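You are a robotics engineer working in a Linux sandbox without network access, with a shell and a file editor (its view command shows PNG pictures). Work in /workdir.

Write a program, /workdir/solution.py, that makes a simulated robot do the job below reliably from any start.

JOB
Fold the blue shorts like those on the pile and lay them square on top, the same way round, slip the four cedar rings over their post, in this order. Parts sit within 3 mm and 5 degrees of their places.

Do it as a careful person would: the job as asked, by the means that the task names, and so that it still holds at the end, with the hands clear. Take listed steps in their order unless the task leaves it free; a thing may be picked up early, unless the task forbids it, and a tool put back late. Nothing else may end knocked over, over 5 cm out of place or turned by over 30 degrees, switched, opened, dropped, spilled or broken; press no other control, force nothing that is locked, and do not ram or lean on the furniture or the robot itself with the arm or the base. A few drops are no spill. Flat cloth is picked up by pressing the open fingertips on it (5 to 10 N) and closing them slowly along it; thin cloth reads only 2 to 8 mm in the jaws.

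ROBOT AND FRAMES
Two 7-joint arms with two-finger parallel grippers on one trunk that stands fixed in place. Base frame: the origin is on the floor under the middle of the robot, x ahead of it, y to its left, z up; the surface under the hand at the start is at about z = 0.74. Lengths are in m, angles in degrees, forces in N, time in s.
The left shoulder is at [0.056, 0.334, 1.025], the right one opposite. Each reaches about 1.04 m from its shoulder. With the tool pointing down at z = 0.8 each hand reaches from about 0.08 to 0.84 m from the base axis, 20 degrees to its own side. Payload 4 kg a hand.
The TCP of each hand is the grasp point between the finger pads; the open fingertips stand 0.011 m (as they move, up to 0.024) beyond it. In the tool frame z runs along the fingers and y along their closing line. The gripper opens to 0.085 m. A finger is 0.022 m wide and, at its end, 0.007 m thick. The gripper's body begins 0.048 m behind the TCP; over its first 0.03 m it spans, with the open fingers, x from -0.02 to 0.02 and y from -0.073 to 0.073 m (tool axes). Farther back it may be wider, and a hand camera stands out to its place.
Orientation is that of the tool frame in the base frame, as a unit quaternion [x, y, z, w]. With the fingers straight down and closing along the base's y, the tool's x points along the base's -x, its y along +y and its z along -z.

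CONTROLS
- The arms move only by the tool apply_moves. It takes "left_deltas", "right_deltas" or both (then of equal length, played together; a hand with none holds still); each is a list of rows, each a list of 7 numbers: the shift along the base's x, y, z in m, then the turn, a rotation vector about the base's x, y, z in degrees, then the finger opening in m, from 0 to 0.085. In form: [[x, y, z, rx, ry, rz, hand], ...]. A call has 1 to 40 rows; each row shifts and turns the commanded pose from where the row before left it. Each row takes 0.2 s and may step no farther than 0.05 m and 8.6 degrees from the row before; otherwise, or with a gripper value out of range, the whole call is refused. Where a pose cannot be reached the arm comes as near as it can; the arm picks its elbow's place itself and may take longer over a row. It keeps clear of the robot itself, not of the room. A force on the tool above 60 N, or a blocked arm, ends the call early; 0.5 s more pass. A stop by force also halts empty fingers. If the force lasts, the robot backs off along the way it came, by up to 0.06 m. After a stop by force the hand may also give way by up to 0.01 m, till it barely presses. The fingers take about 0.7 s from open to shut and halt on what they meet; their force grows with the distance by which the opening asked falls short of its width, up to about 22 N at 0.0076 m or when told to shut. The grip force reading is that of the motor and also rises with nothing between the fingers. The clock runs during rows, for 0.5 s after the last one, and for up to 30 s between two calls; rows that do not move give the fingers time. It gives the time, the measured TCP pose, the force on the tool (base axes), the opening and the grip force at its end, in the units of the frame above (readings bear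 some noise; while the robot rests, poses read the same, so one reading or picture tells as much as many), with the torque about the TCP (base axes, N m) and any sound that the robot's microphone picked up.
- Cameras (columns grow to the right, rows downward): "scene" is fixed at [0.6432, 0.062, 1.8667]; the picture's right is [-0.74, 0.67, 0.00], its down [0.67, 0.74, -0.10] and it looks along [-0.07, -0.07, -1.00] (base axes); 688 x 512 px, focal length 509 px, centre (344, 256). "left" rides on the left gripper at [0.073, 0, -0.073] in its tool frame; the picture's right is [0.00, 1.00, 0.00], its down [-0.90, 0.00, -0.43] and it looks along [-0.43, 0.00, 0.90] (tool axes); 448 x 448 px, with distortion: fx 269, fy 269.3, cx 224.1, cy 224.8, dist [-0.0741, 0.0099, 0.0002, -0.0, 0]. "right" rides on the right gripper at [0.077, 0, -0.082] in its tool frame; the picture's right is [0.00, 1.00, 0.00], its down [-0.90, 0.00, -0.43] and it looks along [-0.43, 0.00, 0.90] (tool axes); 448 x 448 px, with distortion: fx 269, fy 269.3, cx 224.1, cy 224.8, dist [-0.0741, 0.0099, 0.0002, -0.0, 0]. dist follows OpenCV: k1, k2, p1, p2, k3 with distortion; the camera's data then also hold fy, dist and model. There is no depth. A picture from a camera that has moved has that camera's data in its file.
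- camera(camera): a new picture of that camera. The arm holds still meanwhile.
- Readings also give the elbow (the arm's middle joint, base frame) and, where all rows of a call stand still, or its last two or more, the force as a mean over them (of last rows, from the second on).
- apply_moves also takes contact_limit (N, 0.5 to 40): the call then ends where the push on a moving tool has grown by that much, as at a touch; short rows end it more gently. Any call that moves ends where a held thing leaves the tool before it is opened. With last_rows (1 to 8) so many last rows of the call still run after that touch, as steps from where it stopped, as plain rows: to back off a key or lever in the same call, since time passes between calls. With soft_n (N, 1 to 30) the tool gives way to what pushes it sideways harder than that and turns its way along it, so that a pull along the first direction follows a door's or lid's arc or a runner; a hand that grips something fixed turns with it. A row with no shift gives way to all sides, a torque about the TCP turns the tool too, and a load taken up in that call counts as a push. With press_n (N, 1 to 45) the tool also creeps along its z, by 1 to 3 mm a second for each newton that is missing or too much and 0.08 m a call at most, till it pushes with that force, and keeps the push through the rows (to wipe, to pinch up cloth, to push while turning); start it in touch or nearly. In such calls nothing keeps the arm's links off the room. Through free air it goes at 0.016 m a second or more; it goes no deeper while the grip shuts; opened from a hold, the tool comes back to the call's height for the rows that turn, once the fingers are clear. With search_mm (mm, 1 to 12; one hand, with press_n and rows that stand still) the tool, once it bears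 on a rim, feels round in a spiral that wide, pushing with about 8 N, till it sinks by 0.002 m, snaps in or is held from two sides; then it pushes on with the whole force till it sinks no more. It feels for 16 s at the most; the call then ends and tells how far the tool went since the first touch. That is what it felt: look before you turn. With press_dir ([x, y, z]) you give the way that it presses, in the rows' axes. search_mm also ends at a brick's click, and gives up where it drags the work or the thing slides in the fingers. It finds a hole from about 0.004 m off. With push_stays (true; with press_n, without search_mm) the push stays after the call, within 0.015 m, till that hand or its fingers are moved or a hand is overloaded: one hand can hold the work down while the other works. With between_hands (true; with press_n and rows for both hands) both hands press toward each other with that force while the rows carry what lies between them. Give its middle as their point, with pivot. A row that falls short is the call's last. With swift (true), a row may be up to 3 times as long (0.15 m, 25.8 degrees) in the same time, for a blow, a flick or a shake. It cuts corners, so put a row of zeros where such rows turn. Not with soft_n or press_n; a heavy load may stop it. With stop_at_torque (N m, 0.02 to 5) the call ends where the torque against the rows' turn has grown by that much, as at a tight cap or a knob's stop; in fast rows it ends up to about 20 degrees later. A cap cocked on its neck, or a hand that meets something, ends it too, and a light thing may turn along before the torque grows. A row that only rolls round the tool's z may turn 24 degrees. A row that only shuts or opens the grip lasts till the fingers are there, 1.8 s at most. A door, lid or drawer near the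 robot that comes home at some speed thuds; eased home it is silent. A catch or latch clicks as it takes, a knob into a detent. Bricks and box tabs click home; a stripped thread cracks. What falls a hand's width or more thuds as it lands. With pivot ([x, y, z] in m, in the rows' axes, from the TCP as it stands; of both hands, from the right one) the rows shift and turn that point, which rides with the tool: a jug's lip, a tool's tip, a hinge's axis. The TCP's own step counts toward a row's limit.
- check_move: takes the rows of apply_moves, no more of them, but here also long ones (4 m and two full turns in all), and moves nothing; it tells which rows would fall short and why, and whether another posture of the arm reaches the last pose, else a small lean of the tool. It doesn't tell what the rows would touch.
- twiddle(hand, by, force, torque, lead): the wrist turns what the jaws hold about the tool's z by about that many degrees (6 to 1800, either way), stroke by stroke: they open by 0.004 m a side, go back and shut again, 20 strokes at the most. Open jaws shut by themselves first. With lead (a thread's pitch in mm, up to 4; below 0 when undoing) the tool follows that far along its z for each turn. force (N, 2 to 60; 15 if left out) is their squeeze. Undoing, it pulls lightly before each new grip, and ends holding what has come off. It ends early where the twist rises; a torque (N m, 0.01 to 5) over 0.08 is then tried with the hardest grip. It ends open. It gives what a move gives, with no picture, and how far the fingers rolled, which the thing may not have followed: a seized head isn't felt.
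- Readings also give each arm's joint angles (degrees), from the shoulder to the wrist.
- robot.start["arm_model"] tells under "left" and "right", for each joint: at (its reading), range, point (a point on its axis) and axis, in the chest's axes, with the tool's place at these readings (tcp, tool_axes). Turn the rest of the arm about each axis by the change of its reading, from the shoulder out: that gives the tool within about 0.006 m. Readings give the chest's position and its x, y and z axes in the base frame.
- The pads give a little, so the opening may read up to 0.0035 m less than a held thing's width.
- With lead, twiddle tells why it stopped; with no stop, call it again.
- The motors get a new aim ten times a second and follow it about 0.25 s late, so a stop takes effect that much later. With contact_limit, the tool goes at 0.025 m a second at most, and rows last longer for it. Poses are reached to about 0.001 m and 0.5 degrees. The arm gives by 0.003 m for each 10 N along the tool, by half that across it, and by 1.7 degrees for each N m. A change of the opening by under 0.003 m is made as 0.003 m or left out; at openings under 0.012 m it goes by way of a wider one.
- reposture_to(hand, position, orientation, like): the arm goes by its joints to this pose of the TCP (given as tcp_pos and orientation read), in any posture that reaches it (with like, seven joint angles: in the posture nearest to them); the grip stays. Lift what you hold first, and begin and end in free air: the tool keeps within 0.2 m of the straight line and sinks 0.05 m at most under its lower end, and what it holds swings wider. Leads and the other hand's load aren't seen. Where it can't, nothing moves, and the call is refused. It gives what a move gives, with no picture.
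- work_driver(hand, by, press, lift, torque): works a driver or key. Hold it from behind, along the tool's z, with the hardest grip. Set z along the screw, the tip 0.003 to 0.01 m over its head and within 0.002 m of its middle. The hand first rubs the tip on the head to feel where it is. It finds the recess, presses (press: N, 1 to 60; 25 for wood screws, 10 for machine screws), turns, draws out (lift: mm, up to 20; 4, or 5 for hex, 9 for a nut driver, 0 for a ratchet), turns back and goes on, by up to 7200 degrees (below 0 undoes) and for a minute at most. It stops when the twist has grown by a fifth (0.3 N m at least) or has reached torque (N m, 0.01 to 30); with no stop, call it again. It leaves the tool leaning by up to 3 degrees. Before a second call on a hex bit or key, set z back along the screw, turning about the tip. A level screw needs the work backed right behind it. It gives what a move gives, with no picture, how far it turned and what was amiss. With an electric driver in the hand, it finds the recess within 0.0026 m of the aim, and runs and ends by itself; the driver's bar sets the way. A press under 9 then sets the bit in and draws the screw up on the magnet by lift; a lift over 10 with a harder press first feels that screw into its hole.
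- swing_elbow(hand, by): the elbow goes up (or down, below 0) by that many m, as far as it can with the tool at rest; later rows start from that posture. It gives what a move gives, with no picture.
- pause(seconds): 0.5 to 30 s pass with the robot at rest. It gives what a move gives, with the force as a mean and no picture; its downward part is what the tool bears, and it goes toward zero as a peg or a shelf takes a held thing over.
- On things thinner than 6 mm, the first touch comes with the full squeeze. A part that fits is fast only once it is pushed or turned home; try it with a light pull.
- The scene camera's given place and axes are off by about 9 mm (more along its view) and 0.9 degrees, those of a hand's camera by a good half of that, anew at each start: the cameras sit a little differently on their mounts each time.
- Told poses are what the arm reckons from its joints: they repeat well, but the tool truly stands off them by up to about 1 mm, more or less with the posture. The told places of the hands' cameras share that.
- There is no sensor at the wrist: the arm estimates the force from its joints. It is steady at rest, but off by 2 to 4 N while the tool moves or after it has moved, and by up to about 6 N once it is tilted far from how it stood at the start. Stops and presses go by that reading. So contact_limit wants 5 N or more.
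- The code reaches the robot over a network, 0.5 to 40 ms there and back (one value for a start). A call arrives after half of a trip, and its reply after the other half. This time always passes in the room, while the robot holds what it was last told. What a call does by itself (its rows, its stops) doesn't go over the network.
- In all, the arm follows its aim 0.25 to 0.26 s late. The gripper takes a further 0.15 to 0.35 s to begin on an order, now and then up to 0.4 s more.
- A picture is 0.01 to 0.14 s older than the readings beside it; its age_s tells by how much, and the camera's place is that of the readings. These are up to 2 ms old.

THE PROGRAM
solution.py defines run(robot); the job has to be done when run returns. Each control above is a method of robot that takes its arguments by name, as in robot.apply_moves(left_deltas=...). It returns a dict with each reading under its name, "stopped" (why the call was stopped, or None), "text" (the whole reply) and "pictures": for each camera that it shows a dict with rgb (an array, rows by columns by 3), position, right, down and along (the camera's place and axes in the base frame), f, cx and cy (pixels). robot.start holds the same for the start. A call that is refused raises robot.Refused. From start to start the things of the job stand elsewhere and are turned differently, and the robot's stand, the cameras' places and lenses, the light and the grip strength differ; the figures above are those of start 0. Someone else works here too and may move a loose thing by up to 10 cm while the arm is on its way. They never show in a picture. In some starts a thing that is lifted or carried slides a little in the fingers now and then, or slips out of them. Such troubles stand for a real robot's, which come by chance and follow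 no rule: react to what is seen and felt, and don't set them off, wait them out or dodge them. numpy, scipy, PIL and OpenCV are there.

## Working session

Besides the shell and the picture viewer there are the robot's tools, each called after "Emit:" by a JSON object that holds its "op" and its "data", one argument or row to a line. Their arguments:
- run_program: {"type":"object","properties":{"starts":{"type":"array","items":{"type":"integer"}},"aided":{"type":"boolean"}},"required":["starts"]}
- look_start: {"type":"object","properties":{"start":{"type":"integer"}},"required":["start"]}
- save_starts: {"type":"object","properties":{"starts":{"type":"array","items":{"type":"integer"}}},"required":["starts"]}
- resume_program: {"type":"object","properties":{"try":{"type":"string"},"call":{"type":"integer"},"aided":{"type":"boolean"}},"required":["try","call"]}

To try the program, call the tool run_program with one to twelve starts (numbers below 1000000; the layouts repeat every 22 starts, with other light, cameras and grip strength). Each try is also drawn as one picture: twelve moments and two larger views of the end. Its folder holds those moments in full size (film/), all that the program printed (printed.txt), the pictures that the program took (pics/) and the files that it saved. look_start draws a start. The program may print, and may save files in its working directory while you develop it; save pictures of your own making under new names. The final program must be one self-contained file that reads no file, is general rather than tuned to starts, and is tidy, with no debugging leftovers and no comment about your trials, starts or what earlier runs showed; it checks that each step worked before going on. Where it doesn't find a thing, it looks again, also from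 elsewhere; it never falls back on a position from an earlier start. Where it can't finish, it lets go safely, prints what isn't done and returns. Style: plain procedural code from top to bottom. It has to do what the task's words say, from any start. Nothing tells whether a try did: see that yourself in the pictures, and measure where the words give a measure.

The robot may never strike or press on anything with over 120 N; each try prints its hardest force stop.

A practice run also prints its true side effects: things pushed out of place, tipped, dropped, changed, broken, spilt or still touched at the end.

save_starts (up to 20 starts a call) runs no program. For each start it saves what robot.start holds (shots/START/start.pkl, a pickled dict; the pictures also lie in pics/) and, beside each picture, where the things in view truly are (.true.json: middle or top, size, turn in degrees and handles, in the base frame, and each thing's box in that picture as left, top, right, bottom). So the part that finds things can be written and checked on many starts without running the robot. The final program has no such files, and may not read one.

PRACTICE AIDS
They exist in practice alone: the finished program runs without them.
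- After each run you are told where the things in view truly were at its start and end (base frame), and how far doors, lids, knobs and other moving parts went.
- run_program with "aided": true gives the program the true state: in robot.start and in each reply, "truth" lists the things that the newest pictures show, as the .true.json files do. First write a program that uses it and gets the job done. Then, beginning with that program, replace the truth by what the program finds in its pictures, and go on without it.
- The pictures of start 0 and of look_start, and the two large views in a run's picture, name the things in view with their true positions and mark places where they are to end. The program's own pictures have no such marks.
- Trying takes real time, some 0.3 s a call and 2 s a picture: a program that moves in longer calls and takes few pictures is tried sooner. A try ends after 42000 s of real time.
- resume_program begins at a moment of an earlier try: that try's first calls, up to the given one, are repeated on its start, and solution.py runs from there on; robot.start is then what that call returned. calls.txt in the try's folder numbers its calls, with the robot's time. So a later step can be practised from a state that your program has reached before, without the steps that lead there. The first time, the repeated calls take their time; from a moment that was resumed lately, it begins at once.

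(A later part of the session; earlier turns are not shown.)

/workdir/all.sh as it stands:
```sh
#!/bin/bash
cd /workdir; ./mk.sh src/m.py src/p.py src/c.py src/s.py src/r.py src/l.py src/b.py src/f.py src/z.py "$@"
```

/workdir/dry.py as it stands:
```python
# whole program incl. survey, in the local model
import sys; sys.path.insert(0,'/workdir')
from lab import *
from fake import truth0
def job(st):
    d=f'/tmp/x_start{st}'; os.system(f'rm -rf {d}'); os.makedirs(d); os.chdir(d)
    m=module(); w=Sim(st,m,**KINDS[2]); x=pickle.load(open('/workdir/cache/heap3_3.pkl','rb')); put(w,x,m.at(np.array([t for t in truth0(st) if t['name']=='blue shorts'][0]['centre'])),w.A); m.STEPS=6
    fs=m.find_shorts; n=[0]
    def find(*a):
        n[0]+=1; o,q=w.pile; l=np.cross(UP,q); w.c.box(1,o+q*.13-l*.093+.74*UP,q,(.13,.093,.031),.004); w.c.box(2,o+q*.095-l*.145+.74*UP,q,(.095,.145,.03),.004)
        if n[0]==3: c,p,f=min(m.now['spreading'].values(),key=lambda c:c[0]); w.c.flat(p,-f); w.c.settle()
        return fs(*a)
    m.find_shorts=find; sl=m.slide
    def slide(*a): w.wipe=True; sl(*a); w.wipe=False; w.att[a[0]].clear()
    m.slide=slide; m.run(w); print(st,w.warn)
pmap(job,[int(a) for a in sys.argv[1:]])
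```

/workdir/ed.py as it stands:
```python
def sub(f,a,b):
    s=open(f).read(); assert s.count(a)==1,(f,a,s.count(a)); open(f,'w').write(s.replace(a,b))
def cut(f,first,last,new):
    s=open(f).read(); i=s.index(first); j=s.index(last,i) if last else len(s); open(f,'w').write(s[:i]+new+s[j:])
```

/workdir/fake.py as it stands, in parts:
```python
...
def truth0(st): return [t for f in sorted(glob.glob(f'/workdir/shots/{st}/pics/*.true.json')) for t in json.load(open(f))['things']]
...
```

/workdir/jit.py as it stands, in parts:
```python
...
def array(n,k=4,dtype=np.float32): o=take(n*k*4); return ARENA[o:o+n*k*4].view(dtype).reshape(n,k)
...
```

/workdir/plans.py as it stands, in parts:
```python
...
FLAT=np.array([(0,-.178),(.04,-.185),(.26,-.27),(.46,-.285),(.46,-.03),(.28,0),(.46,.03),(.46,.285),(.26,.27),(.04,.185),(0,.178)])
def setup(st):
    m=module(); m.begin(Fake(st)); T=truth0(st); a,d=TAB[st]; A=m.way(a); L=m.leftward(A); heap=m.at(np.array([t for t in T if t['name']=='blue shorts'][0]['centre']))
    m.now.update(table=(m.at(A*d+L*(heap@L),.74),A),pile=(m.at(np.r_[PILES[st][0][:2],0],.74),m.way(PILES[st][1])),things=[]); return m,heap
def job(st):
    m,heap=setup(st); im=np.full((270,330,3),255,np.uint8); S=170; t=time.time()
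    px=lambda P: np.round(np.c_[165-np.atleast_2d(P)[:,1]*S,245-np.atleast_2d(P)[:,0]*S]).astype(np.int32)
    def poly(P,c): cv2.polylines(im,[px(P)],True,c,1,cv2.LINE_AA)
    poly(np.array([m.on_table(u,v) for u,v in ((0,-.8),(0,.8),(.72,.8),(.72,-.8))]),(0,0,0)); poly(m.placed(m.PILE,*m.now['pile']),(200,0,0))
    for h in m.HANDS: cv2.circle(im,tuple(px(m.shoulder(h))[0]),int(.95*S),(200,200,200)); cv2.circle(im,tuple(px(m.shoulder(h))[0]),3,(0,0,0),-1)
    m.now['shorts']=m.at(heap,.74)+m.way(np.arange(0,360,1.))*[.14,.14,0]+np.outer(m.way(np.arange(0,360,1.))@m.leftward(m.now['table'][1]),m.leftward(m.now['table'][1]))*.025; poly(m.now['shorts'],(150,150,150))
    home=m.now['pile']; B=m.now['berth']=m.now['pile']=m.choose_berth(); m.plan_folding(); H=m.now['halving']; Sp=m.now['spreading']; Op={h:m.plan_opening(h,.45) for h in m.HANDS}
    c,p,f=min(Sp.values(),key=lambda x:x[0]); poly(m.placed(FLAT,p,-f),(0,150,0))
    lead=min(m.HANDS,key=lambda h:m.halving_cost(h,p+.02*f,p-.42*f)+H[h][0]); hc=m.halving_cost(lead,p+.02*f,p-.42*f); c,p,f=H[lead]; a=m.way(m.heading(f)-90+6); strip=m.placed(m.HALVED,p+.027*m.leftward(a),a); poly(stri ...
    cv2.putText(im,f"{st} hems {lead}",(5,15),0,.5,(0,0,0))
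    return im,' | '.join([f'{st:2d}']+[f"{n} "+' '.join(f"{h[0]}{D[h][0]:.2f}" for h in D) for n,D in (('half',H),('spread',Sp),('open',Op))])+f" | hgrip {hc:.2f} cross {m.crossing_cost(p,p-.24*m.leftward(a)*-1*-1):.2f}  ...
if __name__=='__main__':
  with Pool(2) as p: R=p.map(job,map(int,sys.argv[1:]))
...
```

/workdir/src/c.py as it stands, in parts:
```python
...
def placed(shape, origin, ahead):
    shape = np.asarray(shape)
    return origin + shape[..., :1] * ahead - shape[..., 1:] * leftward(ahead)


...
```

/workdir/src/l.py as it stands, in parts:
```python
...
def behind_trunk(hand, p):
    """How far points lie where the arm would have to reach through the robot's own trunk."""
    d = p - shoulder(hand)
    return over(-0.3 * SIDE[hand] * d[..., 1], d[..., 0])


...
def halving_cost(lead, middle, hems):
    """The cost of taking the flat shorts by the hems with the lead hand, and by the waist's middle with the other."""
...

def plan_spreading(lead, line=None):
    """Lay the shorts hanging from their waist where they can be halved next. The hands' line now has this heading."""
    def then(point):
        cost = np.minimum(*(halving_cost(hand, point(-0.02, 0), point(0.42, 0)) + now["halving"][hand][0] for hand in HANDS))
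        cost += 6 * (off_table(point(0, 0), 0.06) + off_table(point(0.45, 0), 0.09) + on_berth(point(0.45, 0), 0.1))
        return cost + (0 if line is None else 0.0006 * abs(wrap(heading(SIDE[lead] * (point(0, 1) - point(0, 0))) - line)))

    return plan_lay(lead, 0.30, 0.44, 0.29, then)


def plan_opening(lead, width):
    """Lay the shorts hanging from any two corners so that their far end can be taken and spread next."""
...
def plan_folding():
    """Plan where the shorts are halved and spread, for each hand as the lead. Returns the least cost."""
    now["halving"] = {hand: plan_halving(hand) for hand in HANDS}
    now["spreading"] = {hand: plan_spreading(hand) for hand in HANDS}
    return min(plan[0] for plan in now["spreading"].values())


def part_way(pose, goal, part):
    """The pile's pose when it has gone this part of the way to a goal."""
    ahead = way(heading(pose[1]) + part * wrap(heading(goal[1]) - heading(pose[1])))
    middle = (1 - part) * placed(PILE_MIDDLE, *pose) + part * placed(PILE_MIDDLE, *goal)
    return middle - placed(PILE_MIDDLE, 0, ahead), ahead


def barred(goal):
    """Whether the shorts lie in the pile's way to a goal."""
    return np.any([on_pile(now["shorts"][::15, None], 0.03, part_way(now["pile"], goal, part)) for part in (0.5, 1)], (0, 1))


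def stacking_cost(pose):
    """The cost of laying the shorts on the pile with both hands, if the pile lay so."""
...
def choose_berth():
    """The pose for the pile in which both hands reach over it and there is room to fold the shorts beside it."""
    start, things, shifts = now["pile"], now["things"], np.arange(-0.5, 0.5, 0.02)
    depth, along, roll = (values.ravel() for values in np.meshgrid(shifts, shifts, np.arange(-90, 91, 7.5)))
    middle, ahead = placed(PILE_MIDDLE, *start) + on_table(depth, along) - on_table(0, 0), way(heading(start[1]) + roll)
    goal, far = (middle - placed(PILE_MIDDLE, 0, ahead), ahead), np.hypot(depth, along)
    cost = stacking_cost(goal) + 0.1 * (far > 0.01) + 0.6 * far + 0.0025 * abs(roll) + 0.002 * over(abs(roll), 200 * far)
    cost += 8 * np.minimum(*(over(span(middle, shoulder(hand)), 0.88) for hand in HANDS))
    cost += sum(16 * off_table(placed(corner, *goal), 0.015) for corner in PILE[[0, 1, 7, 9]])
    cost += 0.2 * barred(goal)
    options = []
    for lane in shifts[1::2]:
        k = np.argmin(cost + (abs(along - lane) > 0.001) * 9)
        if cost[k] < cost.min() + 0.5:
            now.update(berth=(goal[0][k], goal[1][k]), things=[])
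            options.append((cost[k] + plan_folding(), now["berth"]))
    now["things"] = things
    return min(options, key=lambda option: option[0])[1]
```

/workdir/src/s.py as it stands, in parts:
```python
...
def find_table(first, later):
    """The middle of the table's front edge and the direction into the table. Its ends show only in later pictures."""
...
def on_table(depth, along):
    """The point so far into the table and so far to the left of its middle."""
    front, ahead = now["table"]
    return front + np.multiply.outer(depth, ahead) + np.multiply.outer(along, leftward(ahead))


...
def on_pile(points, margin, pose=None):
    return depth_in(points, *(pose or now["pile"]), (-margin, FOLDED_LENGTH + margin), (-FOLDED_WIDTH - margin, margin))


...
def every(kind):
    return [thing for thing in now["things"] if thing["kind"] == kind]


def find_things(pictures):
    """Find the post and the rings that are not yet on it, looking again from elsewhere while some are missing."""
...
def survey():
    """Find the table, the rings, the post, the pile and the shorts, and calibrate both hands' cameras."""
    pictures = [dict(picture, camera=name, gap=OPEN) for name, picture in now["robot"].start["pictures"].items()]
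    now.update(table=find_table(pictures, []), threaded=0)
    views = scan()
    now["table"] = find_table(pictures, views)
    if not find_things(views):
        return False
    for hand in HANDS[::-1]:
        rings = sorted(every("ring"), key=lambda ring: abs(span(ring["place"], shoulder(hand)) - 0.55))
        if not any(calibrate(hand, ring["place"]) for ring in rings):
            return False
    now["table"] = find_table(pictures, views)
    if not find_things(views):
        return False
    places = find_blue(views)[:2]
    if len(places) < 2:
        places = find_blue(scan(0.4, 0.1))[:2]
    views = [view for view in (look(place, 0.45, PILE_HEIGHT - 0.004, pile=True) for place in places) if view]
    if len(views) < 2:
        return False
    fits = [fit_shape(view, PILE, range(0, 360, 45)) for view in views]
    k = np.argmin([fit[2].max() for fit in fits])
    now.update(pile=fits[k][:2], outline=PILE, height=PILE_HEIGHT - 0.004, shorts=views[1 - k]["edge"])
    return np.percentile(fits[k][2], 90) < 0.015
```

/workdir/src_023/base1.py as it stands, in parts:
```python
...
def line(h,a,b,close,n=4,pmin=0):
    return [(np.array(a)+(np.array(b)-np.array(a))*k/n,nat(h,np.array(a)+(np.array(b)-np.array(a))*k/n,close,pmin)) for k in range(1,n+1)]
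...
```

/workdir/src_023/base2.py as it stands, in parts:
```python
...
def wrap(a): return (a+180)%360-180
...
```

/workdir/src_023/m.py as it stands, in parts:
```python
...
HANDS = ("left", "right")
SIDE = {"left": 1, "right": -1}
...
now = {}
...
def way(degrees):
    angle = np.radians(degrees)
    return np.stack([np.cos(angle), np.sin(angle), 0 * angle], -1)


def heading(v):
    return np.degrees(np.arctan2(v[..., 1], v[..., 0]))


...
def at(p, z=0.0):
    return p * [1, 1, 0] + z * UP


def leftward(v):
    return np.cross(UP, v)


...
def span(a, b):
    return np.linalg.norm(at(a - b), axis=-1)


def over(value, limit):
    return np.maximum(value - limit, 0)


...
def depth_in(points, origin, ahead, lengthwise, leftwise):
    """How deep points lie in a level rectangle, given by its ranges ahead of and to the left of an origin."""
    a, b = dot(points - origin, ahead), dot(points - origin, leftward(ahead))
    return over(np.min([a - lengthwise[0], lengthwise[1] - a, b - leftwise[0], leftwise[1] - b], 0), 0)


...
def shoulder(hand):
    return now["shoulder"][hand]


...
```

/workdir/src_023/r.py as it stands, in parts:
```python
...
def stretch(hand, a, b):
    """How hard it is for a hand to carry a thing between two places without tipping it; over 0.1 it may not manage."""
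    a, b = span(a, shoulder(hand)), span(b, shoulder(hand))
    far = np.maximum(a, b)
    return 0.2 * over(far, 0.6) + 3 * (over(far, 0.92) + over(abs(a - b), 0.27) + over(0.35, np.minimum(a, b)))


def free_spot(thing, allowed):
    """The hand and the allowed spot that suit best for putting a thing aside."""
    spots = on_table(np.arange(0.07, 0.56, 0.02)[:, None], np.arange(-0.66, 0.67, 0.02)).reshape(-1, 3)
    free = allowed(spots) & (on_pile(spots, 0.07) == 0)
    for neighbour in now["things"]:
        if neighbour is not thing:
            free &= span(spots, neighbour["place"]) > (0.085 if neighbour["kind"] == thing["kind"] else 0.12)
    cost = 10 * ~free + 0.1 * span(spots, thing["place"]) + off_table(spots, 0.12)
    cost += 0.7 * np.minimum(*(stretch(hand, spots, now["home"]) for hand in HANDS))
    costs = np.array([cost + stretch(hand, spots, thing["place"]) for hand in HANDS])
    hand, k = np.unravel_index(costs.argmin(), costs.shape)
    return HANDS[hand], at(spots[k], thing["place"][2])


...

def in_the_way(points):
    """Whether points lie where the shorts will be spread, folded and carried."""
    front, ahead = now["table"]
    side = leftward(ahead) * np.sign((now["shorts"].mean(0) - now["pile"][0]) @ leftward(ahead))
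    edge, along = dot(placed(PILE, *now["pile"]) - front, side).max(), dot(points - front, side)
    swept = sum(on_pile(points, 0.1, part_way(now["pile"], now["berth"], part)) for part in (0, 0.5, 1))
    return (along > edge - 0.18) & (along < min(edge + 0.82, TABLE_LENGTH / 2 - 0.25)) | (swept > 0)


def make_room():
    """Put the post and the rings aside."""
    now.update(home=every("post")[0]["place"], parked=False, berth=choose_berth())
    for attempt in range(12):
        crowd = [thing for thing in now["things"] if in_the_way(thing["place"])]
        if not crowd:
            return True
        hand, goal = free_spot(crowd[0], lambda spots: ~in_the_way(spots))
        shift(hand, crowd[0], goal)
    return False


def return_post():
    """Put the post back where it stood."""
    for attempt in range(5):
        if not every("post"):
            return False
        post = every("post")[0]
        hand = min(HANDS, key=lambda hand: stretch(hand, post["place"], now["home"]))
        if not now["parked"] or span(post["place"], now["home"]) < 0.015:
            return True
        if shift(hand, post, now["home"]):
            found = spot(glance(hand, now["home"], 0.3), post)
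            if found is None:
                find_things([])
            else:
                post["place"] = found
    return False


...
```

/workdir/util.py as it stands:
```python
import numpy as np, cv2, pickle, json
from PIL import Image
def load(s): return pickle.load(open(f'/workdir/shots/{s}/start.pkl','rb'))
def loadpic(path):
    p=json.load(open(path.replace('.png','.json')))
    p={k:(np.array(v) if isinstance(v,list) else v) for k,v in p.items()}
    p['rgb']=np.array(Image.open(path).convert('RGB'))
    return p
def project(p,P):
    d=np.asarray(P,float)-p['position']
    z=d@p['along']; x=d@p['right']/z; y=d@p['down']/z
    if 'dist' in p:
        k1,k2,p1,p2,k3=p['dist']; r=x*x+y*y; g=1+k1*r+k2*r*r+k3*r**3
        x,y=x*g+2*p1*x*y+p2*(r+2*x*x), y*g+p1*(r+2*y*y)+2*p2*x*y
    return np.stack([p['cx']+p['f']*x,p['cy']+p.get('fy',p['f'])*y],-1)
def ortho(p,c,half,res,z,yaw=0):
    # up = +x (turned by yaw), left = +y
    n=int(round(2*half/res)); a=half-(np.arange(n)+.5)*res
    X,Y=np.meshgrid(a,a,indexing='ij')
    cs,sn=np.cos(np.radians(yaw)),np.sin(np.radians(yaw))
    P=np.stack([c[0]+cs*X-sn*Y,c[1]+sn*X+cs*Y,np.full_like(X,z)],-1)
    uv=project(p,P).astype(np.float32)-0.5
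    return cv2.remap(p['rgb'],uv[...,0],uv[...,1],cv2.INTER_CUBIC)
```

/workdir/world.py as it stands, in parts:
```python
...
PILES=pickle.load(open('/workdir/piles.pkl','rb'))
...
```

```bash
cd /workdir && python3 - <<'E'
from fake import truth0
for st in range(22):
    T=truth0(st); print(st,[t['centre'][:2] for t in T if 'ring' in t['name']] if st in(10,) else sum('ring' in t['name'] for t in T),end=' | ')
E
grep -n "ring" world.py | head; ls runs | grep -E 'start(10|32|54)$'
```

```text
0 15 | 1 15 | 2 15 | 3 15 | 4 15 | 5 15 | 6 15 | 7 15 | 8 15 | 9 15 | 10 [[0.764, -0.334], [0.615, -0.188], [0.724, -0.197], [0.342, -0.513], [0.092, -0.848], [0.764, -0.334], [0.615, -0.188], [0.724, -0.197], [0.342, -0.513], [0.092, -0.848], [0.764, -0.334], [0.615, -0.188], [0.724, -0.197], [0.342, -0.513], [0.092, -0.848]] | 11 15 | 12 15 | 13 15 | 14 15 | 15 15 | 16 15 | 17 15 | 18 15 | 19 15 | 20 15 | 21 15 | 16:        s.O=s.A*d+s.L*(heap@s.L); s.cloth=('heap',heap,s.A); s.pile=(m.at(np.r_[PILES[st][0][:2],0]),m.way(PILES[st][1])); s.rings=[]
18:            if t['name']=='ring post': s.post=m.at(np.array(t['centre']),.7475)
19:            if t['name']=='cedar ring' and all(m.span(np.array(t['centre']),r)>.01 for r in s.rings): s.rings.append(m.at(np.array(t['centre']),.7475))
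22:            if len(s.rings)<4 and all(m.span(p,r)>.1 for r in s.rings+[s.post]): s.rings.append(p)
63:                    for o,w,z in [(r,.042,0) for r in s.rings]+[(s.post,.011,.055)]:
93:            for r in s.rings: col=(160,70,50); poly(circ*.021,r,s.A,r[2]+np.linspace(-.0075,.0075,4))
100:    print(st,w.warn,'rings',[round(float(m.span(r,w.post))*1000,1) for r in w.rings],'pile',np.round(m.span(m.now['pile'][0],w.pile[0]),4),f"t={w.r['time_s']} pics={w.pics} cpu={time.time()-t:.0f}",flush=True)
016_start10
022_start10
```

```bash
cd /workdir && export OMP_NUM_THREADS=1 && python3 - <<'E'
from ed import *
sub('src/s.py','''    now["table"] = find_table(pictures, views)
    if not find_things(views):
        return False
    for hand''','''    now["table"] = find_table(pictures, views)
    find_things(views)
    for hand''')
sub('src/s.py','''    if not find_things(views):
        return False
    places''','''    find_things(views)
    places''')
sub('src/s.py','    if len(views) < 2:\n','    if len(views) < 2 or not every("post"):\n')
E
./all.sh src/d.py src/v1.py && (time python3 dry.py 10 20) 2>&1 | cut -c1-400 | tail; for s in 10 20; do grep -v '^   move' /tmp/x_start$s/log.txt | cut -c1-150 | grep -E '^(BERTH|PILE |> (drag|open|push|halve|stack|spread|take|fetch)|< (fold|move_p|grip|stack|thread_r)|   TRAV|NEAT|Trace|  File)'; echo; done
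```

```text
Not done: the shorts do not lie folded on the pile.
20 {'j7:layspread': 179.699}
Not done: the shorts do not lie folded on the pile.
Not done: the post is not back in its place.
Not done: not all four rings are on the post.
10 {'wall:let_golet_go': 0.67, 'wall:looklook': 0.67}

real	1m48.115s
user	3m1.345s
sys	0m2.335s
BERTH [0.438, -0.584, 0.74] 2.892 from [0.297, -0.98, 0.74] -49.608
> open_out real=52 [0.383, [0.459, -0.308, 0.752], [0.671, -0.629, 0.752]]
< grip True
> drag real=57 [[0.304, -0.445, 0.74], [0.999, 0.05, 0.0]]
PILE [0.366, -0.787, 0.74] -20.753 guess [0.378, -0.753, 0.74] -19.608
> drag real=58 [[0.304, -0.445, 0.74], [0.999, 0.05, 0.0]]
PILE [0.438, -0.584, 0.74] 2.892 guess [0.438, -0.584, 0.74] 2.892
< move_pile True
> open_out real=62 [0.361, [0.507, -0.262, 0.745], [0.75, -0.248, 0.745]]
< grip True
> spread real=69 [[[0.685, -0.168, 0.745], [-0.941, 0.339, -0.0]], [[0.975, -0.284, 0.745], [0.944, -0.331, 0.0]]]
< grip True
> spread real=76 [[[0.653, -0.167, 0.745], [-0.954, 0.301, -0.0]], [[0.949, -0.277, 0.745], [0.944, -0.329, 0.0]]]
< grip True
> spread real=82 [[[0.654, -0.171, 0.745], [-0.951, 0.311, -0.0]], [[0.949, -0.276, 0.745], [0.957, -0.291, 0.0]]]
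< grip True
> open_out real=88 [0.515, [0.949, -0.277, 0.745], [0.904, -0.684, 0.745]]
< grip True
> open_out real=95 [0.613, [0.714, -0.368, 0.745], [1.019, -0.686, 0.745]]
< grip True
< fold_shorts False
> push real=101 [[0.325, -0.789, 0.74], [0.648, -0.762, -0.0]]
PILE [0.386, -0.738, 0.74] -6.879 guess [0.383, -0.735, 0.74] -9.783
> push real=101 [[0.325, -0.789, 0.74], [0.648, -0.762, -0.0]]
PILE [0.354, -0.889, 0.74] -22.024 guess [0.344, -0.883, 0.74] -26.869
> push real=101 [[0.325, -0.789, 0.74], [0.648, -0.762, -0.0]]
PILE [0.302, -0.988, 0.74] -44.864 guess [0.297, -0.973, 0.74] -51.045
> push real=102 [[0.325, -0.789, 0.74], [0.648, -0.762, -0.0]]
PILE [0.285, -0.974, 0.74] -47.259 guess [0.292, -0.979, 0.74] -47.071
> push real=102 [[0.325, -0.789, 0.74], [0.648, -0.762, -0.0]]
PILE [0.293, -0.982, 0.74] -48.595 guess [0.292, -0.982, 0.74] -48.964
< move_pile True
< thread_rings False

BERTH [0.449, -0.598, 0.74] 7.494 from [0.406, -0.81, 0.74] -45.006
> open_out real=32 [0.385, [0.537, -0.342, 0.752], [0.748, -0.666, 0.752]]
< grip True
> drag real=36 [[0.304, -0.471, 0.74], [0.991, 0.13, 0.0]]
PILE [0.427, -0.707, 0.74] -16.334 guess [0.431, -0.689, 0.74] -15.006
> drag real=37 [[0.304, -0.471, 0.74], [0.991, 0.13, 0.0]]
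PILE [0.449, -0.598, 0.74] 7.494 guess [0.449, -0.598, 0.74] 7.494
< move_pile True
> spread real=40 [[[0.468, -0.405, 0.745], [-0.408, -0.913, -0.0]], [[0.6, -0.125, 0.745], [0.476, 0.879, 0.0]]]
< grip True
> halve real=47 right <ways> [[0.763, -0.6, 0.745], [0.627, -0.54, 0.745]]
< grip True
> open_out real=53 [0.463, [0.792, -0.152, 0.745], [0.614, -0.552, 0.745]]
< grip True
> spread real=60 [[[0.427, -0.408, 0.745], [-0.5, -0.866, -0.0]], [[0.567, -0.165, 0.745], [0.396, 0.918, 0.0]]]
< grip True
> open_out real=67 [0.362, [1.014, -0.201, 0.745], [0.911, -0.593, 0.745]]
< grip True
< fold_shorts False
> push real=72 [[0.419, -0.618, 0.74], [0.707, -0.707, -0.0]]
PILE [0.436, -0.74, 0.74] -12.813 guess [0.429, -0.732, 0.74] -18.833
> push real=72 [[0.419, -0.618, 0.74], [0.707, -0.707, -0.0]]
PILE [0.401, -0.817, 0.74] -39.339 guess [0.399, -0.8, 0.74] -44.935
> push real=72 [[0.419, -0.618, 0.74], [0.707, -0.707, -0.0]]
PILE [0.424, -0.788, 0.74] -43.999 guess [0.41, -0.807, 0.74] -42.009
> push real=73 [[0.419, -0.618, 0.74], [0.707, -0.707, -0.0]]
PILE [0.408, -0.811, 0.74] -44.307 guess [0.407, -0.811, 0.74] -44.397
< move_pile True
< thread_rings True
```

```bash
cd /workdir && for s in 3 20; do grep BERTH runs/023_start$s/log.txt; grep -A14 '> stack' runs/023_start$s/log.txt | grep -v PHOTO | cut -c1-330 | tail -7;  grep -A40 '> stack' runs/023_start$s/log.txt | grep -v PHOTO | sed -n '8,14p' | cut -c1-380; done; grep -v '^   move' /tmp/x_start10/log.txt | cut -c1-200 | grep -E '^(VIEW|< find_legs|< find_waist|> lay)' | sed -n '8,22p' | cut -c1-250;  grep -A12 '> return_post' /tmp/x_start10/log.txt | cut -c1-200
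```

```text
BERTH [0.344, -0.649, 0.74] 5.319 from [0.329, -0.861, 0.74] -47.181
   move t=432.8 real=2772 l:[0.541, -0.221, 0.761] lean8 F[0.5, -0.2, 1.4] g0.0605 r:[0.712, -0.406, 0.759] lean6 F[-0.8, -0.3, 5.3] g0.0756 
   move t=439.5 real=2983 l:[0.558, -0.237, 0.774] lean14 F[2.1, -1.9, 7.2] g0.0043 r:[0.694, -0.385, 0.767] lean13 F[-0.7, 0.9, 7.0] g0.0067 
< grip True
> lay real=2983 right [0, [0.221, -0.66, 0.74], [-0.995, -0.097, -0.0]] 0.192 {'left': 0.255, 'right': 0.255} 0.778 45
   move t=442.0 real=3059 l:[0.544, -0.251, 1.019] lean72 F[-0.7, -2.2, -1.6] g0.0035 r:[0.679, -0.422, 1.038] lean10 F[0.8, 1.3, 0.0] g0.0065 
   move t=444.8 real=3137 l:[0.538, -0.515, 1.068] lean72 F[0.4, -1.8, -1.2] g0.0035 r:[0.561, -0.725, 1.082] lean10 F[-0.3, 0.3, -0.6] g0.0065 
   MOVE! t=447.6 real=3213 l:[0.247, -0.542, 0.845] lean80 F[0.4, -2.4, -2.0] g0.0035 r:[0.25, -0.758, 0.829] lean43 F[1.5, -0.1, 1.6] g0.0059 ["left hand out of reach, approached as far as the arm can: row 11 (row 11: the arm would meet the robot's body; short by 0.011 m and 1.0 degrees)"]
   MOVE! t=447.6 real=3213 l:[0.247, -0.542, 0.845] lean80 F[0.4, -2.4, -2.0] g0.0035 r:[0.25, -0.758, 0.829] lean43 F[1.5, -0.1, 1.6] g0.0059 ["left hand out of reach, approached as far as the arm can: row 11 (row 11: the arm would meet the robot's body; short by 0.011 m and 1.0 degrees)"]
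   move t=449.4 real=3256 l:[0.229, -0.47, 0.899] lean80 F[-0.1, -1.8, 0.3] g0.0853 r:[0.218, -0.804, 0.9] lean43 F[1.1, -0.4, 0.6] g0.0853 
< lay True
< stack True
VIEW 13 pic 51 0.079 {'own_corners': [[0.438, -0.775, 0.771], [0.399, -0.784, 0.774], [0.505, -0.697, 0.774], [0.498, -0.645, 0.766]], 'neck': [0.484, -0.525, 0.785], 'top_z': 0.827, 'lies_open': 0.31}
TRUTH {'name': 'blue shorts', 'centre': [0.349, -0.646, 0.785], 'corners': [[0.238, -0.531, 0.798], [0.254, -0.814, 0.787], [0.506, -0.696, 0.784], [0.477, -0.504, 0.779]], 'top_z': 0.827, 'own_corners': [[0.438, -0.775, 0.771], [0.399, -0.784, 0.774], [0.505, -0.697, 0.774], [0.498, -0.645, 0.766]], 'lies_open': 0.31, 'neck': [0.484, -0.525, 0.785]}
PILEPOSE [0.196, -0.527, 0.74] [0.995, 0.097, 0.0]
BERTH [0.225, -0.68, 0.74] -0.954 from [0.409, -0.808, 0.74] -45.954
   move t=375.2 real=2432 l:[0.507, -0.23, 0.765] lean11 F[-16.3, 17.4, 9.6] g0.008 r:[0.674, -0.397, 0.769] lean13 F[0.1, 0.3, 7.7] g0.0032 
< grip True
> lay real=2432 right [0, [0.119, -0.666, 0.74], [-1.0, 0.01, 0.0]] 0.228 {'left': 0.255, 'right': 0.255} 0.793 45
   move t=377.5 real=2483 l:[0.499, -0.255, 1.042] lean75 F[0.4, -2.8, -0.1] g0.0027 r:[0.65, -0.441, 1.051] lean9 F[-1.3, 0.7, -0.7] g0.0024 
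   move t=380.6 real=2546 l:[0.45, -0.538, 1.084] lean72 F[-0.6, -2.5, 0.9] g0.0027 r:[0.451, -0.786, 1.098] lean9 F[-0.9, 0.9, -1.2] g0.0024 
   MOVE! t=383.8 real=2623 l:[0.215, -0.533, 0.89] lean80 F[-0.1, -2.4, 1.2] g0.0027 r:[0.202, -0.786, 0.896] lean34 F[-0.5, 1.3, 0.9] g0.0024 ["left hand out of reach, approached as far as the arm can: row 9 (row 9: the arm would meet the robot's body; short by 0.01 m and 1.0 degrees)"]
   MOVE! t=385.3 real=2664 l:[0.215, -0.534, 0.89] lean80 F[0.5, -2.3, 0.8] g0.0027 r:[0.168, -0.786, 0.87] lean39 F[-0.4, 1.3, 0.2] g0.0024 ["left hand out of reach, approached as far as the arm can: row 1 (row 1: the arm would meet the robot's body; short by 0.039 m and 3.0 degrees)"]
   MOVE! t=383.8 real=2623 l:[0.215, -0.533, 0.89] lean80 F[-0.1, -2.4, 1.2] g0.0027 r:[0.202, -0.786, 0.896] lean34 F[-0.5, 1.3, 0.9] g0.0024 ["left hand out of reach, approached as far as the arm can: row 9 (row 9: the arm would meet the robot's body; short by 0.01 m and 1.0 degrees)"]
   MOVE! t=385.3 real=2664 l:[0.215, -0.534, 0.89] lean80 F[0.5, -2.3, 0.8] g0.0027 r:[0.168, -0.786, 0.87] lean39 F[-0.4, 1.3, 0.2] g0.0024 ["left hand out of reach, approached as far as the arm can: row 1 (row 1: the arm would meet the robot's body; short by 0.039 m and 3.0 degrees)"]
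   move t=387.6 real=2706 l:[0.204, -0.465, 0.899] lean80 F[-0.4, -1.7, 2.8] g0.0853 r:[0.134, -0.827, 0.9] lean38 F[-0.1, 1.2, 0.9] g0.0853 
< lay True
< stack True
VIEW 10 pic 46 0.102 {'own_corners': [[0.424, -0.566, 0.741], [0.246, -0.838, 0.773], [0.419, -0.769, 0.751], [0.448, -0.51, 0.767]], 'neck': [0.467, -0.654, 0.742], 'top_z': 0.857, 'lies_open': 0.39}
TRUTH {'name': 'blue shorts', 'centre': [0.307, -0.64, 0.783], 'corners': [[0.21, -0.509, 0.77], [0.139, -0.813, 0.8], [0.418, -0.798, 0.751], [0.488, -0.52, 0.757]], 'top_z': 0.857, 'own_corners': [[0.424, -0.566, 0.741], [0.246, -0.838, 0.773], [0.419, -0.769, 0.751], [0.448, -0.51, 0.767]], 'lies_open': 0.39, 'neck': [0.467, -0.654, 0.742]}
< find_waist {'ends': [[[0.458, -0.403, 0.745], [-0.396, -0.918, -0.0]], [[0.504, -0.264, 0.745], [0.259, 0.966, 0.0]]], 'whole': False, 'seam': [[0.475, -0.417, 0.745], [0.963, -0.27, -0.0]]}
> lay real=64 right [2.149, [0.611, -0.574, 0.74], [-0.609, -0.793, 0.0]] 0.24 {'left': 0.44, 'right': 0.44}
VIEW 7 pic 60 0.197 {'own_corners': None, 'neck': None, 'top_z': None, 'lies_open': None}
< find_waist {'ends': [[[0.685, -0.168, 0.745], [-0.941, 0.339, -0.0]], [[0.975, -0.284, 0.745], [0.944, -0.331, 0.0]]], 'whole': True, 'seam': [[0.822, -0.244, 0.745], [-0.389, -0.921, -0.0]]}
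< find_legs None
> lay real=71 left [1.587, [0.837, -0.206, 0.74], [0.383, 0.924, 0.0]] 0.31 {'left': 0.44, 'right': 0.44}
VIEW 8 pic 62 0.19 {'own_corners': None, 'neck': None, 'top_z': None, 'lies_open': None}
< find_waist {'ends': [[[0.653, -0.167, 0.745], [-0.954, 0.301, -0.0]], [[0.949, -0.277, 0.745], [0.944, -0.329, 0.0]]], 'whole': True, 'seam': [[0.791, -0.239, 0.745], [-0.351, -0.937, -0.0]]}
< find_legs None
> lay real=78 left [1.588, [0.837, -0.206, 0.74], [0.383, 0.924, 0.0]] 0.312 {'left': 0.44, 'right': 0.44}
VIEW 9 pic 64 0.192 {'own_corners': None, 'neck': None, 'top_z': None, 'lies_open': None}
< find_waist {'ends': [[[0.654, -0.171, 0.745], [-0.951, 0.311, -0.0]], [[0.949, -0.276, 0.745], [0.957, -0.291, 0.0]]], 'whole': True, 'seam': [[0.796, -0.243, 0.745], [-0.372, -0.928, -0.0]]}
< find_legs None
> lay real=84 left [1.589, [0.837, -0.206, 0.74], [0.383, 0.924, 0.0]] 0.311 {'left': 0.44, 'right': 0.44}
VIEW 10 pic 66 0.184 {'own_corners': None, 'neck': None, 'top_z': None, 'lies_open': None}
> return_post real=102
> shift real=102 right {'kind': 'post', 'place': [0.809, -0.093, 0.747]} [0.765, -0.334, 0.747]
< spot [0.809, -0.094, 0.747]
   move t=500.8 real=103 r:[0.805, -0.095, 0.888] lean16 F[0.0, 0.0, 0.0] g0.065 
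   move t=501.7 real=103 r:[0.805, -0.095, 0.818] lean16 F[0.0, 0.0, 0.0] g0.065 
   move t=502.4 real=103 r:[0.805, -0.095, 0.818] lean16 F[0.0, 0.0, 0.0] g0.011 
   move t=504.5 real=103 r:[0.761, -0.334, 0.83] lean16 F[0.0, 0.0, 0.0] g0.011 
   move t=505.2 real=103 r:[0.761, -0.334, 0.817] lean16 F[0.0, 0.0, 0.0] g0.011 
   move t=505.9 real=103 r:[0.761, -0.334, 0.817] lean16 F[0.0, 0.0, 0.0] g0.065 
   move t=506.8 real=103 r:[0.761, -0.334, 0.9] lean16 F[0.0, 0.0, 0.0] g0.085 
< shift True
< spot None
< list_things []
```

```bash
cd /workdir && export OMP_NUM_THREADS=1 && python3 - <<'E'
from ed import *
sub('src/l.py','over(-0.3 * SIDE[hand]','over(-0.27 * SIDE[hand]')
cut('src/r.py','def in_the_way','def return_post','''def in_the_way(points):
    """Whether points lie where the pile will be drawn along, or the shorts will be spread, folded and carried."""
    deep = sum(on_pile(points, 0.09, part_way(now["pile"], now["berth"], part)) for part in (0, 0.5, 1))
    deep += over(0.3, span(points, now["shorts"].mean(0)))
    for plans, length, breadth in ((now["spreading"], 0.56, 0.38), (now["halving"], 0.37, 0.33), (now["opening_out"], 0.52, 0.36)):
        for cost, place, forward in plans.values():
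            if cost < min(plan[0] for plan in plans.values()) + 0.3:
                deep += depth_in(points, place, forward, (-length, 0.14), (-breadth, breadth))
    return deep > 0


def make_room():
    """Plan the work as if the table were clear, and put the post and the rings out of its way."""
    things = now["things"]
    now.update(home=every("post")[0]["place"], parked=False, things=[])
    now["berth"] = choose_berth()
    plan_folding()
    now.update(opening_out={hand: plan_opening(hand, 0.42) for hand in HANDS}, things=things)
    for attempt in range(12):
        crowd = [thing for thing in now["things"] if in_the_way(thing["place"])]
        if crowd:
            hand, goal = free_spot(crowd[0], lambda spots: ~in_the_way(spots))
            shift(hand, crowd[0], goal)


''')
sub('src/r.py','np.arange(-0.66, 0.67, 0.02)','np.arange(-0.72, 0.73, 0.02)')
sub('src/l.py','start, things, shifts = now["pile"], now["things"], np.arange','start, shifts = now["pile"], np.arange')
sub('src/l.py','''            now.update(berth=(goal[0][k], goal[1][k]), things=[])
''','''            now["berth"] = goal[0][k], goal[1][k]
''')
sub('src/l.py','    now["things"] = things\n','')
E
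./all.sh; cat > plans2.py <<'E'
from plans import *
def job(st):
    m,heap=setup(st); im=np.full((250,320,3),255,np.uint8); S=165; T=truth0(st)
    px=lambda P: np.round(np.c_[160-np.atleast_2d(P)[:,1]*S,235-np.atleast_2d(P)[:,0]*S]).astype(np.int32)
    def poly(P,c): cv2.polylines(im,[px(P)],True,c,1,cv2.LINE_AA)
    th=[]
    for t in T:
        k={'ring post':'post','cedar ring':'ring'}.get(t['name']); p=m.at(np.array(t['centre']),.7475)
        if k and all(m.span(p,x['place'])>.01 for x in th): th.append(dict(kind=k,place=p))
    m.now['things']=th; m.now['shorts']=m.at(heap,.74)+m.way(np.arange(0,360,1.))*[.14,.14,0]+np.outer(m.way(np.arange(0,360,1.))@m.leftward(m.now['table'][1]),m.leftward(m.now['table'][1]))*.025
    moves=[]
    def shift(h,t,g): moves.append((t['place'],g,t['kind'],m.stretch(h,t['place'],g),min(m.stretch(x,g,m.now['home']) for x in m.HANDS))); t['place']=g
    m.shift=shift; m.make_room(); G=m.on_table(np.arange(0,.72,.012)[:,None],np.arange(-.8,.8,.012)).reshape(-1,3)
    for q in px(G[m.in_the_way(G)]): cv2.circle(im,tuple(q),1,(235,235,235),-1)
    poly(np.array([m.on_table(u,v) for u,v in ((0,-.8),(0,.8),(.72,.8),(.72,-.8))]),(0,0,0)); poly(m.placed(m.PILE,*m.now['pile']),(200,0,0)); poly(m.now['shorts'],(150,150,150))
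    for h in m.HANDS: cv2.circle(im,tuple(px(m.shoulder(h))[0]),int(.95*S),(200,200,200)); cv2.circle(im,tuple(px(m.shoulder(h))[0]),3,(0,0,0),-1)
    for a,b,k,*_ in moves: cv2.line(im,tuple(px(a)[0]),tuple(px(b)[0]),(200,160,255))
    for t in th: cv2.circle(im,tuple(px(t['place'])[0]),3+4*(t['kind']=='post'),(0,60,160),-1)
    home=m.now['pile']; B=m.now['berth']; bar=m.barred(B); m.now['pile']=B; m.plan_folding(); H=m.now['halving']; Sp=m.now['spreading']; Op={h:m.plan_opening(h,.45) for h in m.HANDS}
    c,p,f=min(Sp.values(),key=lambda x:x[0]); poly(m.placed(FLAT,p,-f),(0,150,0))
    lead=min(m.HANDS,key=lambda h:m.halving_cost(h,p+.02*f,p-.42*f)+H[h][0]); c,p,f=H[lead]; a=m.way(m.heading(f)-90+6); strip=m.placed(m.HALVED,p+.027*m.leftward(a),a); poly(strip,(0,0,255)); poly(m.placed(m.PILE,*B),(255,150,0))
    cv2.putText(im,f"{st} hems {lead}",(5,15),0,.5,(0,0,0))
    return im,' | '.join([f'{st:2d}']+[f"{n} "+' '.join(f"{h[0]}{D[h][0]:.2f}" for h in D) for n,D in (('half',H),('spread',Sp),('open',Op))])+f" | stack {m.stacking_cost(B):.2f} move {m.span(m.placed(m.PILE_MIDDLE,*B),m.placed(m.PILE_MIDDLE,*home)):.2f} {m.wrap(m.heading(B[1])-PILES[st][1]):.0f} bar {int(bar)} "+' '.join(f"{k[0]}{a:.2f}/{b:.2f}" for _,_,k,a,b in moves)
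if __name__=='__main__':
  with Pool(2) as p: R=p.map(job,map(int,sys.argv[1:]),1)
  ims=[r[0] for r in R]; print(*[r[1] for r in R],sep='\n')
  while len(ims)%5: ims.append(ims[0]*0+255)
  cv2.imwrite('v/a.png',np.vstack([np.hstack(ims[k:k+5]) for k in range(0,len(ims),5)]))
E
time python3 plans2.py $(seq 0 21)
```

```text
 0 | half l0.05 r0.01 | spread l0.16 r0.12 | open l0.21 r0.23 | stack 0.00 move 0.16 22 bar 0 p0.00/0.00 r0.00/0.00 r0.03/0.01 r0.02/0.01 r0.01/0.05
 1 | half l0.08 r0.03 | spread l0.23 r0.18 | open l0.27 r0.31 | stack 0.01 move 0.18 52 bar 0 p0.00/0.00 r0.02/0.02 r0.03/0.03 r0.01/0.03 r0.04/0.04
 2 | half l0.41 r0.36 | spread l0.78 r1.02 | open l1.24 r1.06 | stack 0.04 move 0.26 -52 bar 0 p0.00/0.00 r0.00/0.00 r0.00/0.00 r0.01/0.01 r0.04/0.02
 3 | half l0.13 r0.42 | spread l0.61 r1.11 | open l1.36 r0.83 | stack 0.03 move 0.25 60 bar 1 p0.06/0.06 r0.03/0.05 r0.04/0.05 r0.00/0.05 r0.00/0.13
 4 | half l0.15 r0.05 | spread l0.28 r0.23 | open l0.34 r0.36 | stack 0.00 move 0.12 0 bar 0 p0.03/0.03 r0.00/0.00 r0.00/0.00 r0.00/0.02
 5 | half l0.09 r0.01 | spread l0.18 r0.19 | open l0.29 r0.25 | stack 0.00 move 0.00 22 bar 0 p0.00/0.00 r0.03/0.02 r0.04/0.05 r0.00/0.03
 6 | half l0.09 r0.01 | spread l0.18 r0.18 | open l0.27 r0.25 | stack 0.00 move 0.00 22 bar 0 p0.02/0.02 r0.01/0.02 r0.02/0.02 r0.00/0.05 r0.00/0.06
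 7 | half l0.30 r0.15 | spread l0.59 r0.76 | open l0.90 r0.82 | stack 0.00 move 0.18 -45 bar 0 r0.00/0.00 r0.00/0.00 r0.00/0.00 r0.00/0.00
 8 | half l0.04 r0.01 | spread l0.14 r0.08 | open l0.17 r0.21 | stack 0.00 move 0.12 0 bar 0 p0.00/0.00 r0.02/0.02 r0.03/0.03 r0.01/0.06 r0.01/0.06
 9 | half l0.08 r0.03 | spread l0.22 r0.19 | open l0.29 r0.29 | stack 0.00 move 0.18 30 bar 0 p0.02/0.02 r0.00/0.02 r0.00/0.02 r0.05/0.03 r0.02/0.29
10 | half l0.12 r0.29 | spread l0.49 r0.98 | open l1.19 r0.69 | stack 0.01 move 0.40 52 bar 1 p0.03/0.03 r0.00/0.02 r0.03/0.03 r0.05/0.02
11 | half l0.04 r0.01 | spread l0.13 r0.08 | open l0.17 r0.20 | stack 0.00 move 0.22 15 bar 0 p0.02/0.02 r0.00/0.02 r0.00/0.02 r0.04/0.02 r0.11/0.04
12 | half l0.04 r0.01 | spread l0.14 r0.08 | open l0.16 r0.21 | stack 0.00 move 0.14 15 bar 0 p0.01/0.01 r0.00/0.01 r0.00/0.01 r0.03/0.03 r0.02/0.09
13 | half l0.42 r0.36 | spread l0.74 r1.12 | open l1.33 r1.00 | stack 0.08 move 0.26 -75 bar 0 r0.00/0.00 r0.00/0.00 r0.04/0.00
14 | half l0.29 r0.13 | spread l0.57 r0.72 | open l0.83 r0.77 | stack 0.00 move 0.07 -45 bar 0 p0.00/0.00 r0.03/0.00 r0.00/0.00 r0.02/0.01 r0.00/0.00
15 | half l0.04 r0.01 | spread l0.13 r0.08 | open l0.17 r0.20 | stack 0.00 move 0.16 15 bar 0 p0.01/0.01 r0.01/0.01 r0.00/0.01 r0.01/0.04 r0.02/0.04
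16 | half l0.04 r0.01 | spread l0.14 r0.07 | open l0.16 r0.21 | stack 0.00 move 0.13 0 bar 0 p0.00/0.00 r0.01/0.01 r0.03/0.03 r0.02/0.02 r0.07/0.03
17 | half l0.04 r0.01 | spread l0.13 r0.09 | open l0.17 r0.20 | stack 0.00 move 0.13 8 bar 0 p0.00/0.00 r0.01/0.01 r0.03/0.03 r0.01/0.06 r0.04/0.06
18 | half l0.04 r0.01 | spread l0.13 r0.09 | open l0.17 r0.20 | stack 0.00 move 0.12 22 bar 0 p0.00/0.00 r0.01/0.01 r0.00/0.00 r0.03/0.03 r0.00/0.02
19 | half l0.04 r0.01 | spread l0.14 r0.08 | open l0.17 r0.21 | stack 0.00 move 0.20 0 bar 0 p0.00/0.00 r0.02/0.02 r0.04/0.13 r0.01/0.04 r0.03/0.04
20 | half l0.14 r0.42 | spread l0.64 r1.13 | open l1.39 r0.87 | stack 0.01 move 0.20 52 bar 1 p0.05/0.05 r0.01/0.05 r0.02/0.05 r0.09/0.07
21 | half l0.09 r0.02 | spread l0.19 r0.19 | open l0.30 r0.25 | stack 0.00 move 0.00 15 bar 0 p0.00/0.00 r0.01/0.01 r0.02/0.02/workdir/plans2.py:23: DeprecationWarning: Conversion of an array with ndim > 0 to a scalar is deprecated, and will error in future. Ensure you extract a single element from your array before performing this operation. (Deprecated NumPy 1.25.)
  return im,' | '.join([f'{st:2d}']+[f"{n} "+' '.join(f"{h[0]}{D[h][0]:.2f}" for h in D) for n,D in (('half',H),('spread',Sp),('open',Op))])+f" | stack {m.stacking_cost(B):.2f} move {m.span(m.placed(m.PILE_MIDDLE,*B),m.placed(m.PILE_MIDDLE,*home)):.2f} {m.wrap(m.heading(B[1])-PILES[st][1]):.0f} bar {int(bar)} "+' '.join(f"{k[0]}{a:.2f}/{b:.2f}" for _,_,k,a,b in moves)
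/workdir/plans2.py:23: DeprecationWarning: Conversion of an array with ndim > 0 to a scalar is deprecated, and will error in future. Ensure you extract a single element from your array before performing this operation. (Deprecated NumPy 1.25.)
  return im,' | '.join([f'{st:2d}']+[f"{n} "+' '.join(f"{h[0]}{D[h][0]:.2f}" for h in D) for n,D in (('half',H),('spread',Sp),('open',Op))])+f" | stack {m.stacking_cost(B):.2f} move {m.span(m.placed(m.PILE_MIDDLE,*B),m.placed(m.PILE_MIDDLE,*home)):.2f} {m.wrap(m.heading(B[1])-PILES[st][1]):.0f} bar {int(bar)} "+' '.join(f"{k[0]}{a:.2f}/{b:.2f}" for _,_,k,a,b in moves)

real	6m17.300s
user	11m49.776s
sys	0m10.670s
```

View /workdir/v/a.png

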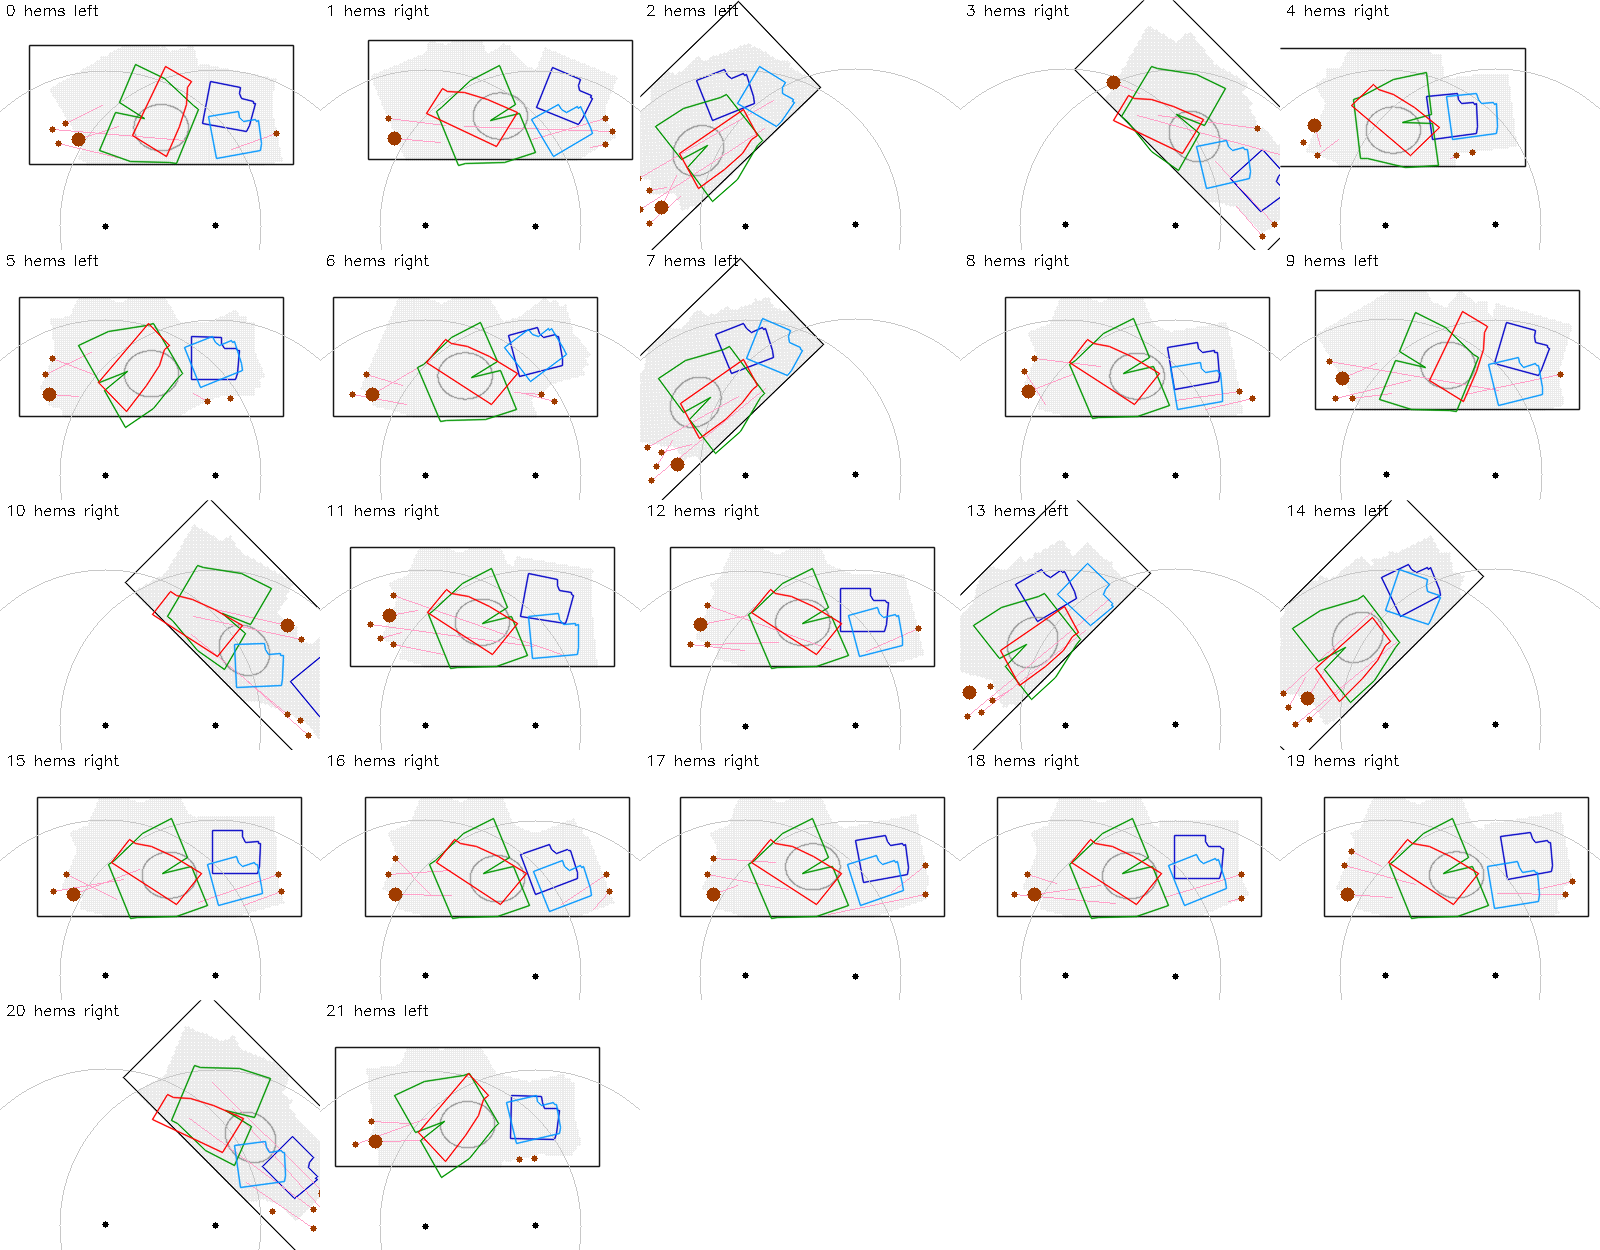

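```bash
cd /workdir && export OMP_NUM_THREADS=1 && ./all.sh src/d.py src/v1.py && (time python3 dry.py 5 10) 2>&1 | cut -c1-300 | tail; for s in 5 10; do grep -v '^   move' /tmp/x_start$s/log.txt | cut -c1-110 | grep -E '^(BERTH|> (open|halve|stack|spread|take|fetch)|< (fold|move_p|stack|thread_r)|   TRAV|NEAT|Trace|  File)'; echo; done
```

```text
Not done: the shorts do not lie folded on the pile.
10 {}
Not done: the shorts do not lie folded on the pile.
5 {'j7:surveysurvey': 175.152}

real	1m51.519s
user	3m4.100s
sys	0m2.478s
BERTH [0.767, -0.33, 0.74] 22.499 from [0.767, -0.33, 0.74] -0.001
< move_pile True
> open_out real=49 [0.364, [0.492, 0.162, 0.745], [0.871, 0.078, 0.745]]
> spread real=56 [[[0.608, 0.507, 0.745], [-0.966, 0.257, -0.0]], [[0.907, 0.437, 0.745], [0.972, -0.237, 0.0]
> fetch real=56 [0.608, 0.507, 0.745] [0.907, 0.437, 0.745]
> halve real=59 left <ways> [[0.54, 0.302, 0.745], [0.672, 0.375, 0.745]]
> stack real=65 <view> [0.833, 0.246, 0.74] [0.499, -0.867, -0.0]
< stack True
NEAT False
< fold_shorts False
< move_pile True
< thread_rings True

BERTH [0.424, -0.598, 0.74] 2.892 from [0.297, -0.98, 0.74] -49.608
> open_out real=56 [0.383, [0.459, -0.308, 0.752], [0.671, -0.629, 0.752]]
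< move_pile True
> open_out real=66 [0.402, [0.465, -0.31, 0.745], [0.845, -0.451, 0.745]]
> halve real=73 right <ways> [[0.724, -0.554, 0.745], [0.593, -0.481, 0.745]]
> open_out real=79 [0, [0.823, -0.104, 0.74], [0.598, -0.411, 0.74]]
> open_out real=86 [0.249, [0.443, -0.271, 0.745], [0.804, -0.591, 0.745]]
> open_out real=93 [0.327, [0.467, -0.243, 0.745], [0.773, -0.557, 0.745]]
> open_out real=99 [0.422, [0.805, -0.403, 0.745], [0.654, -0.561, 0.745]]
< fold_shorts False
< move_pile True
< thread_rings True
```

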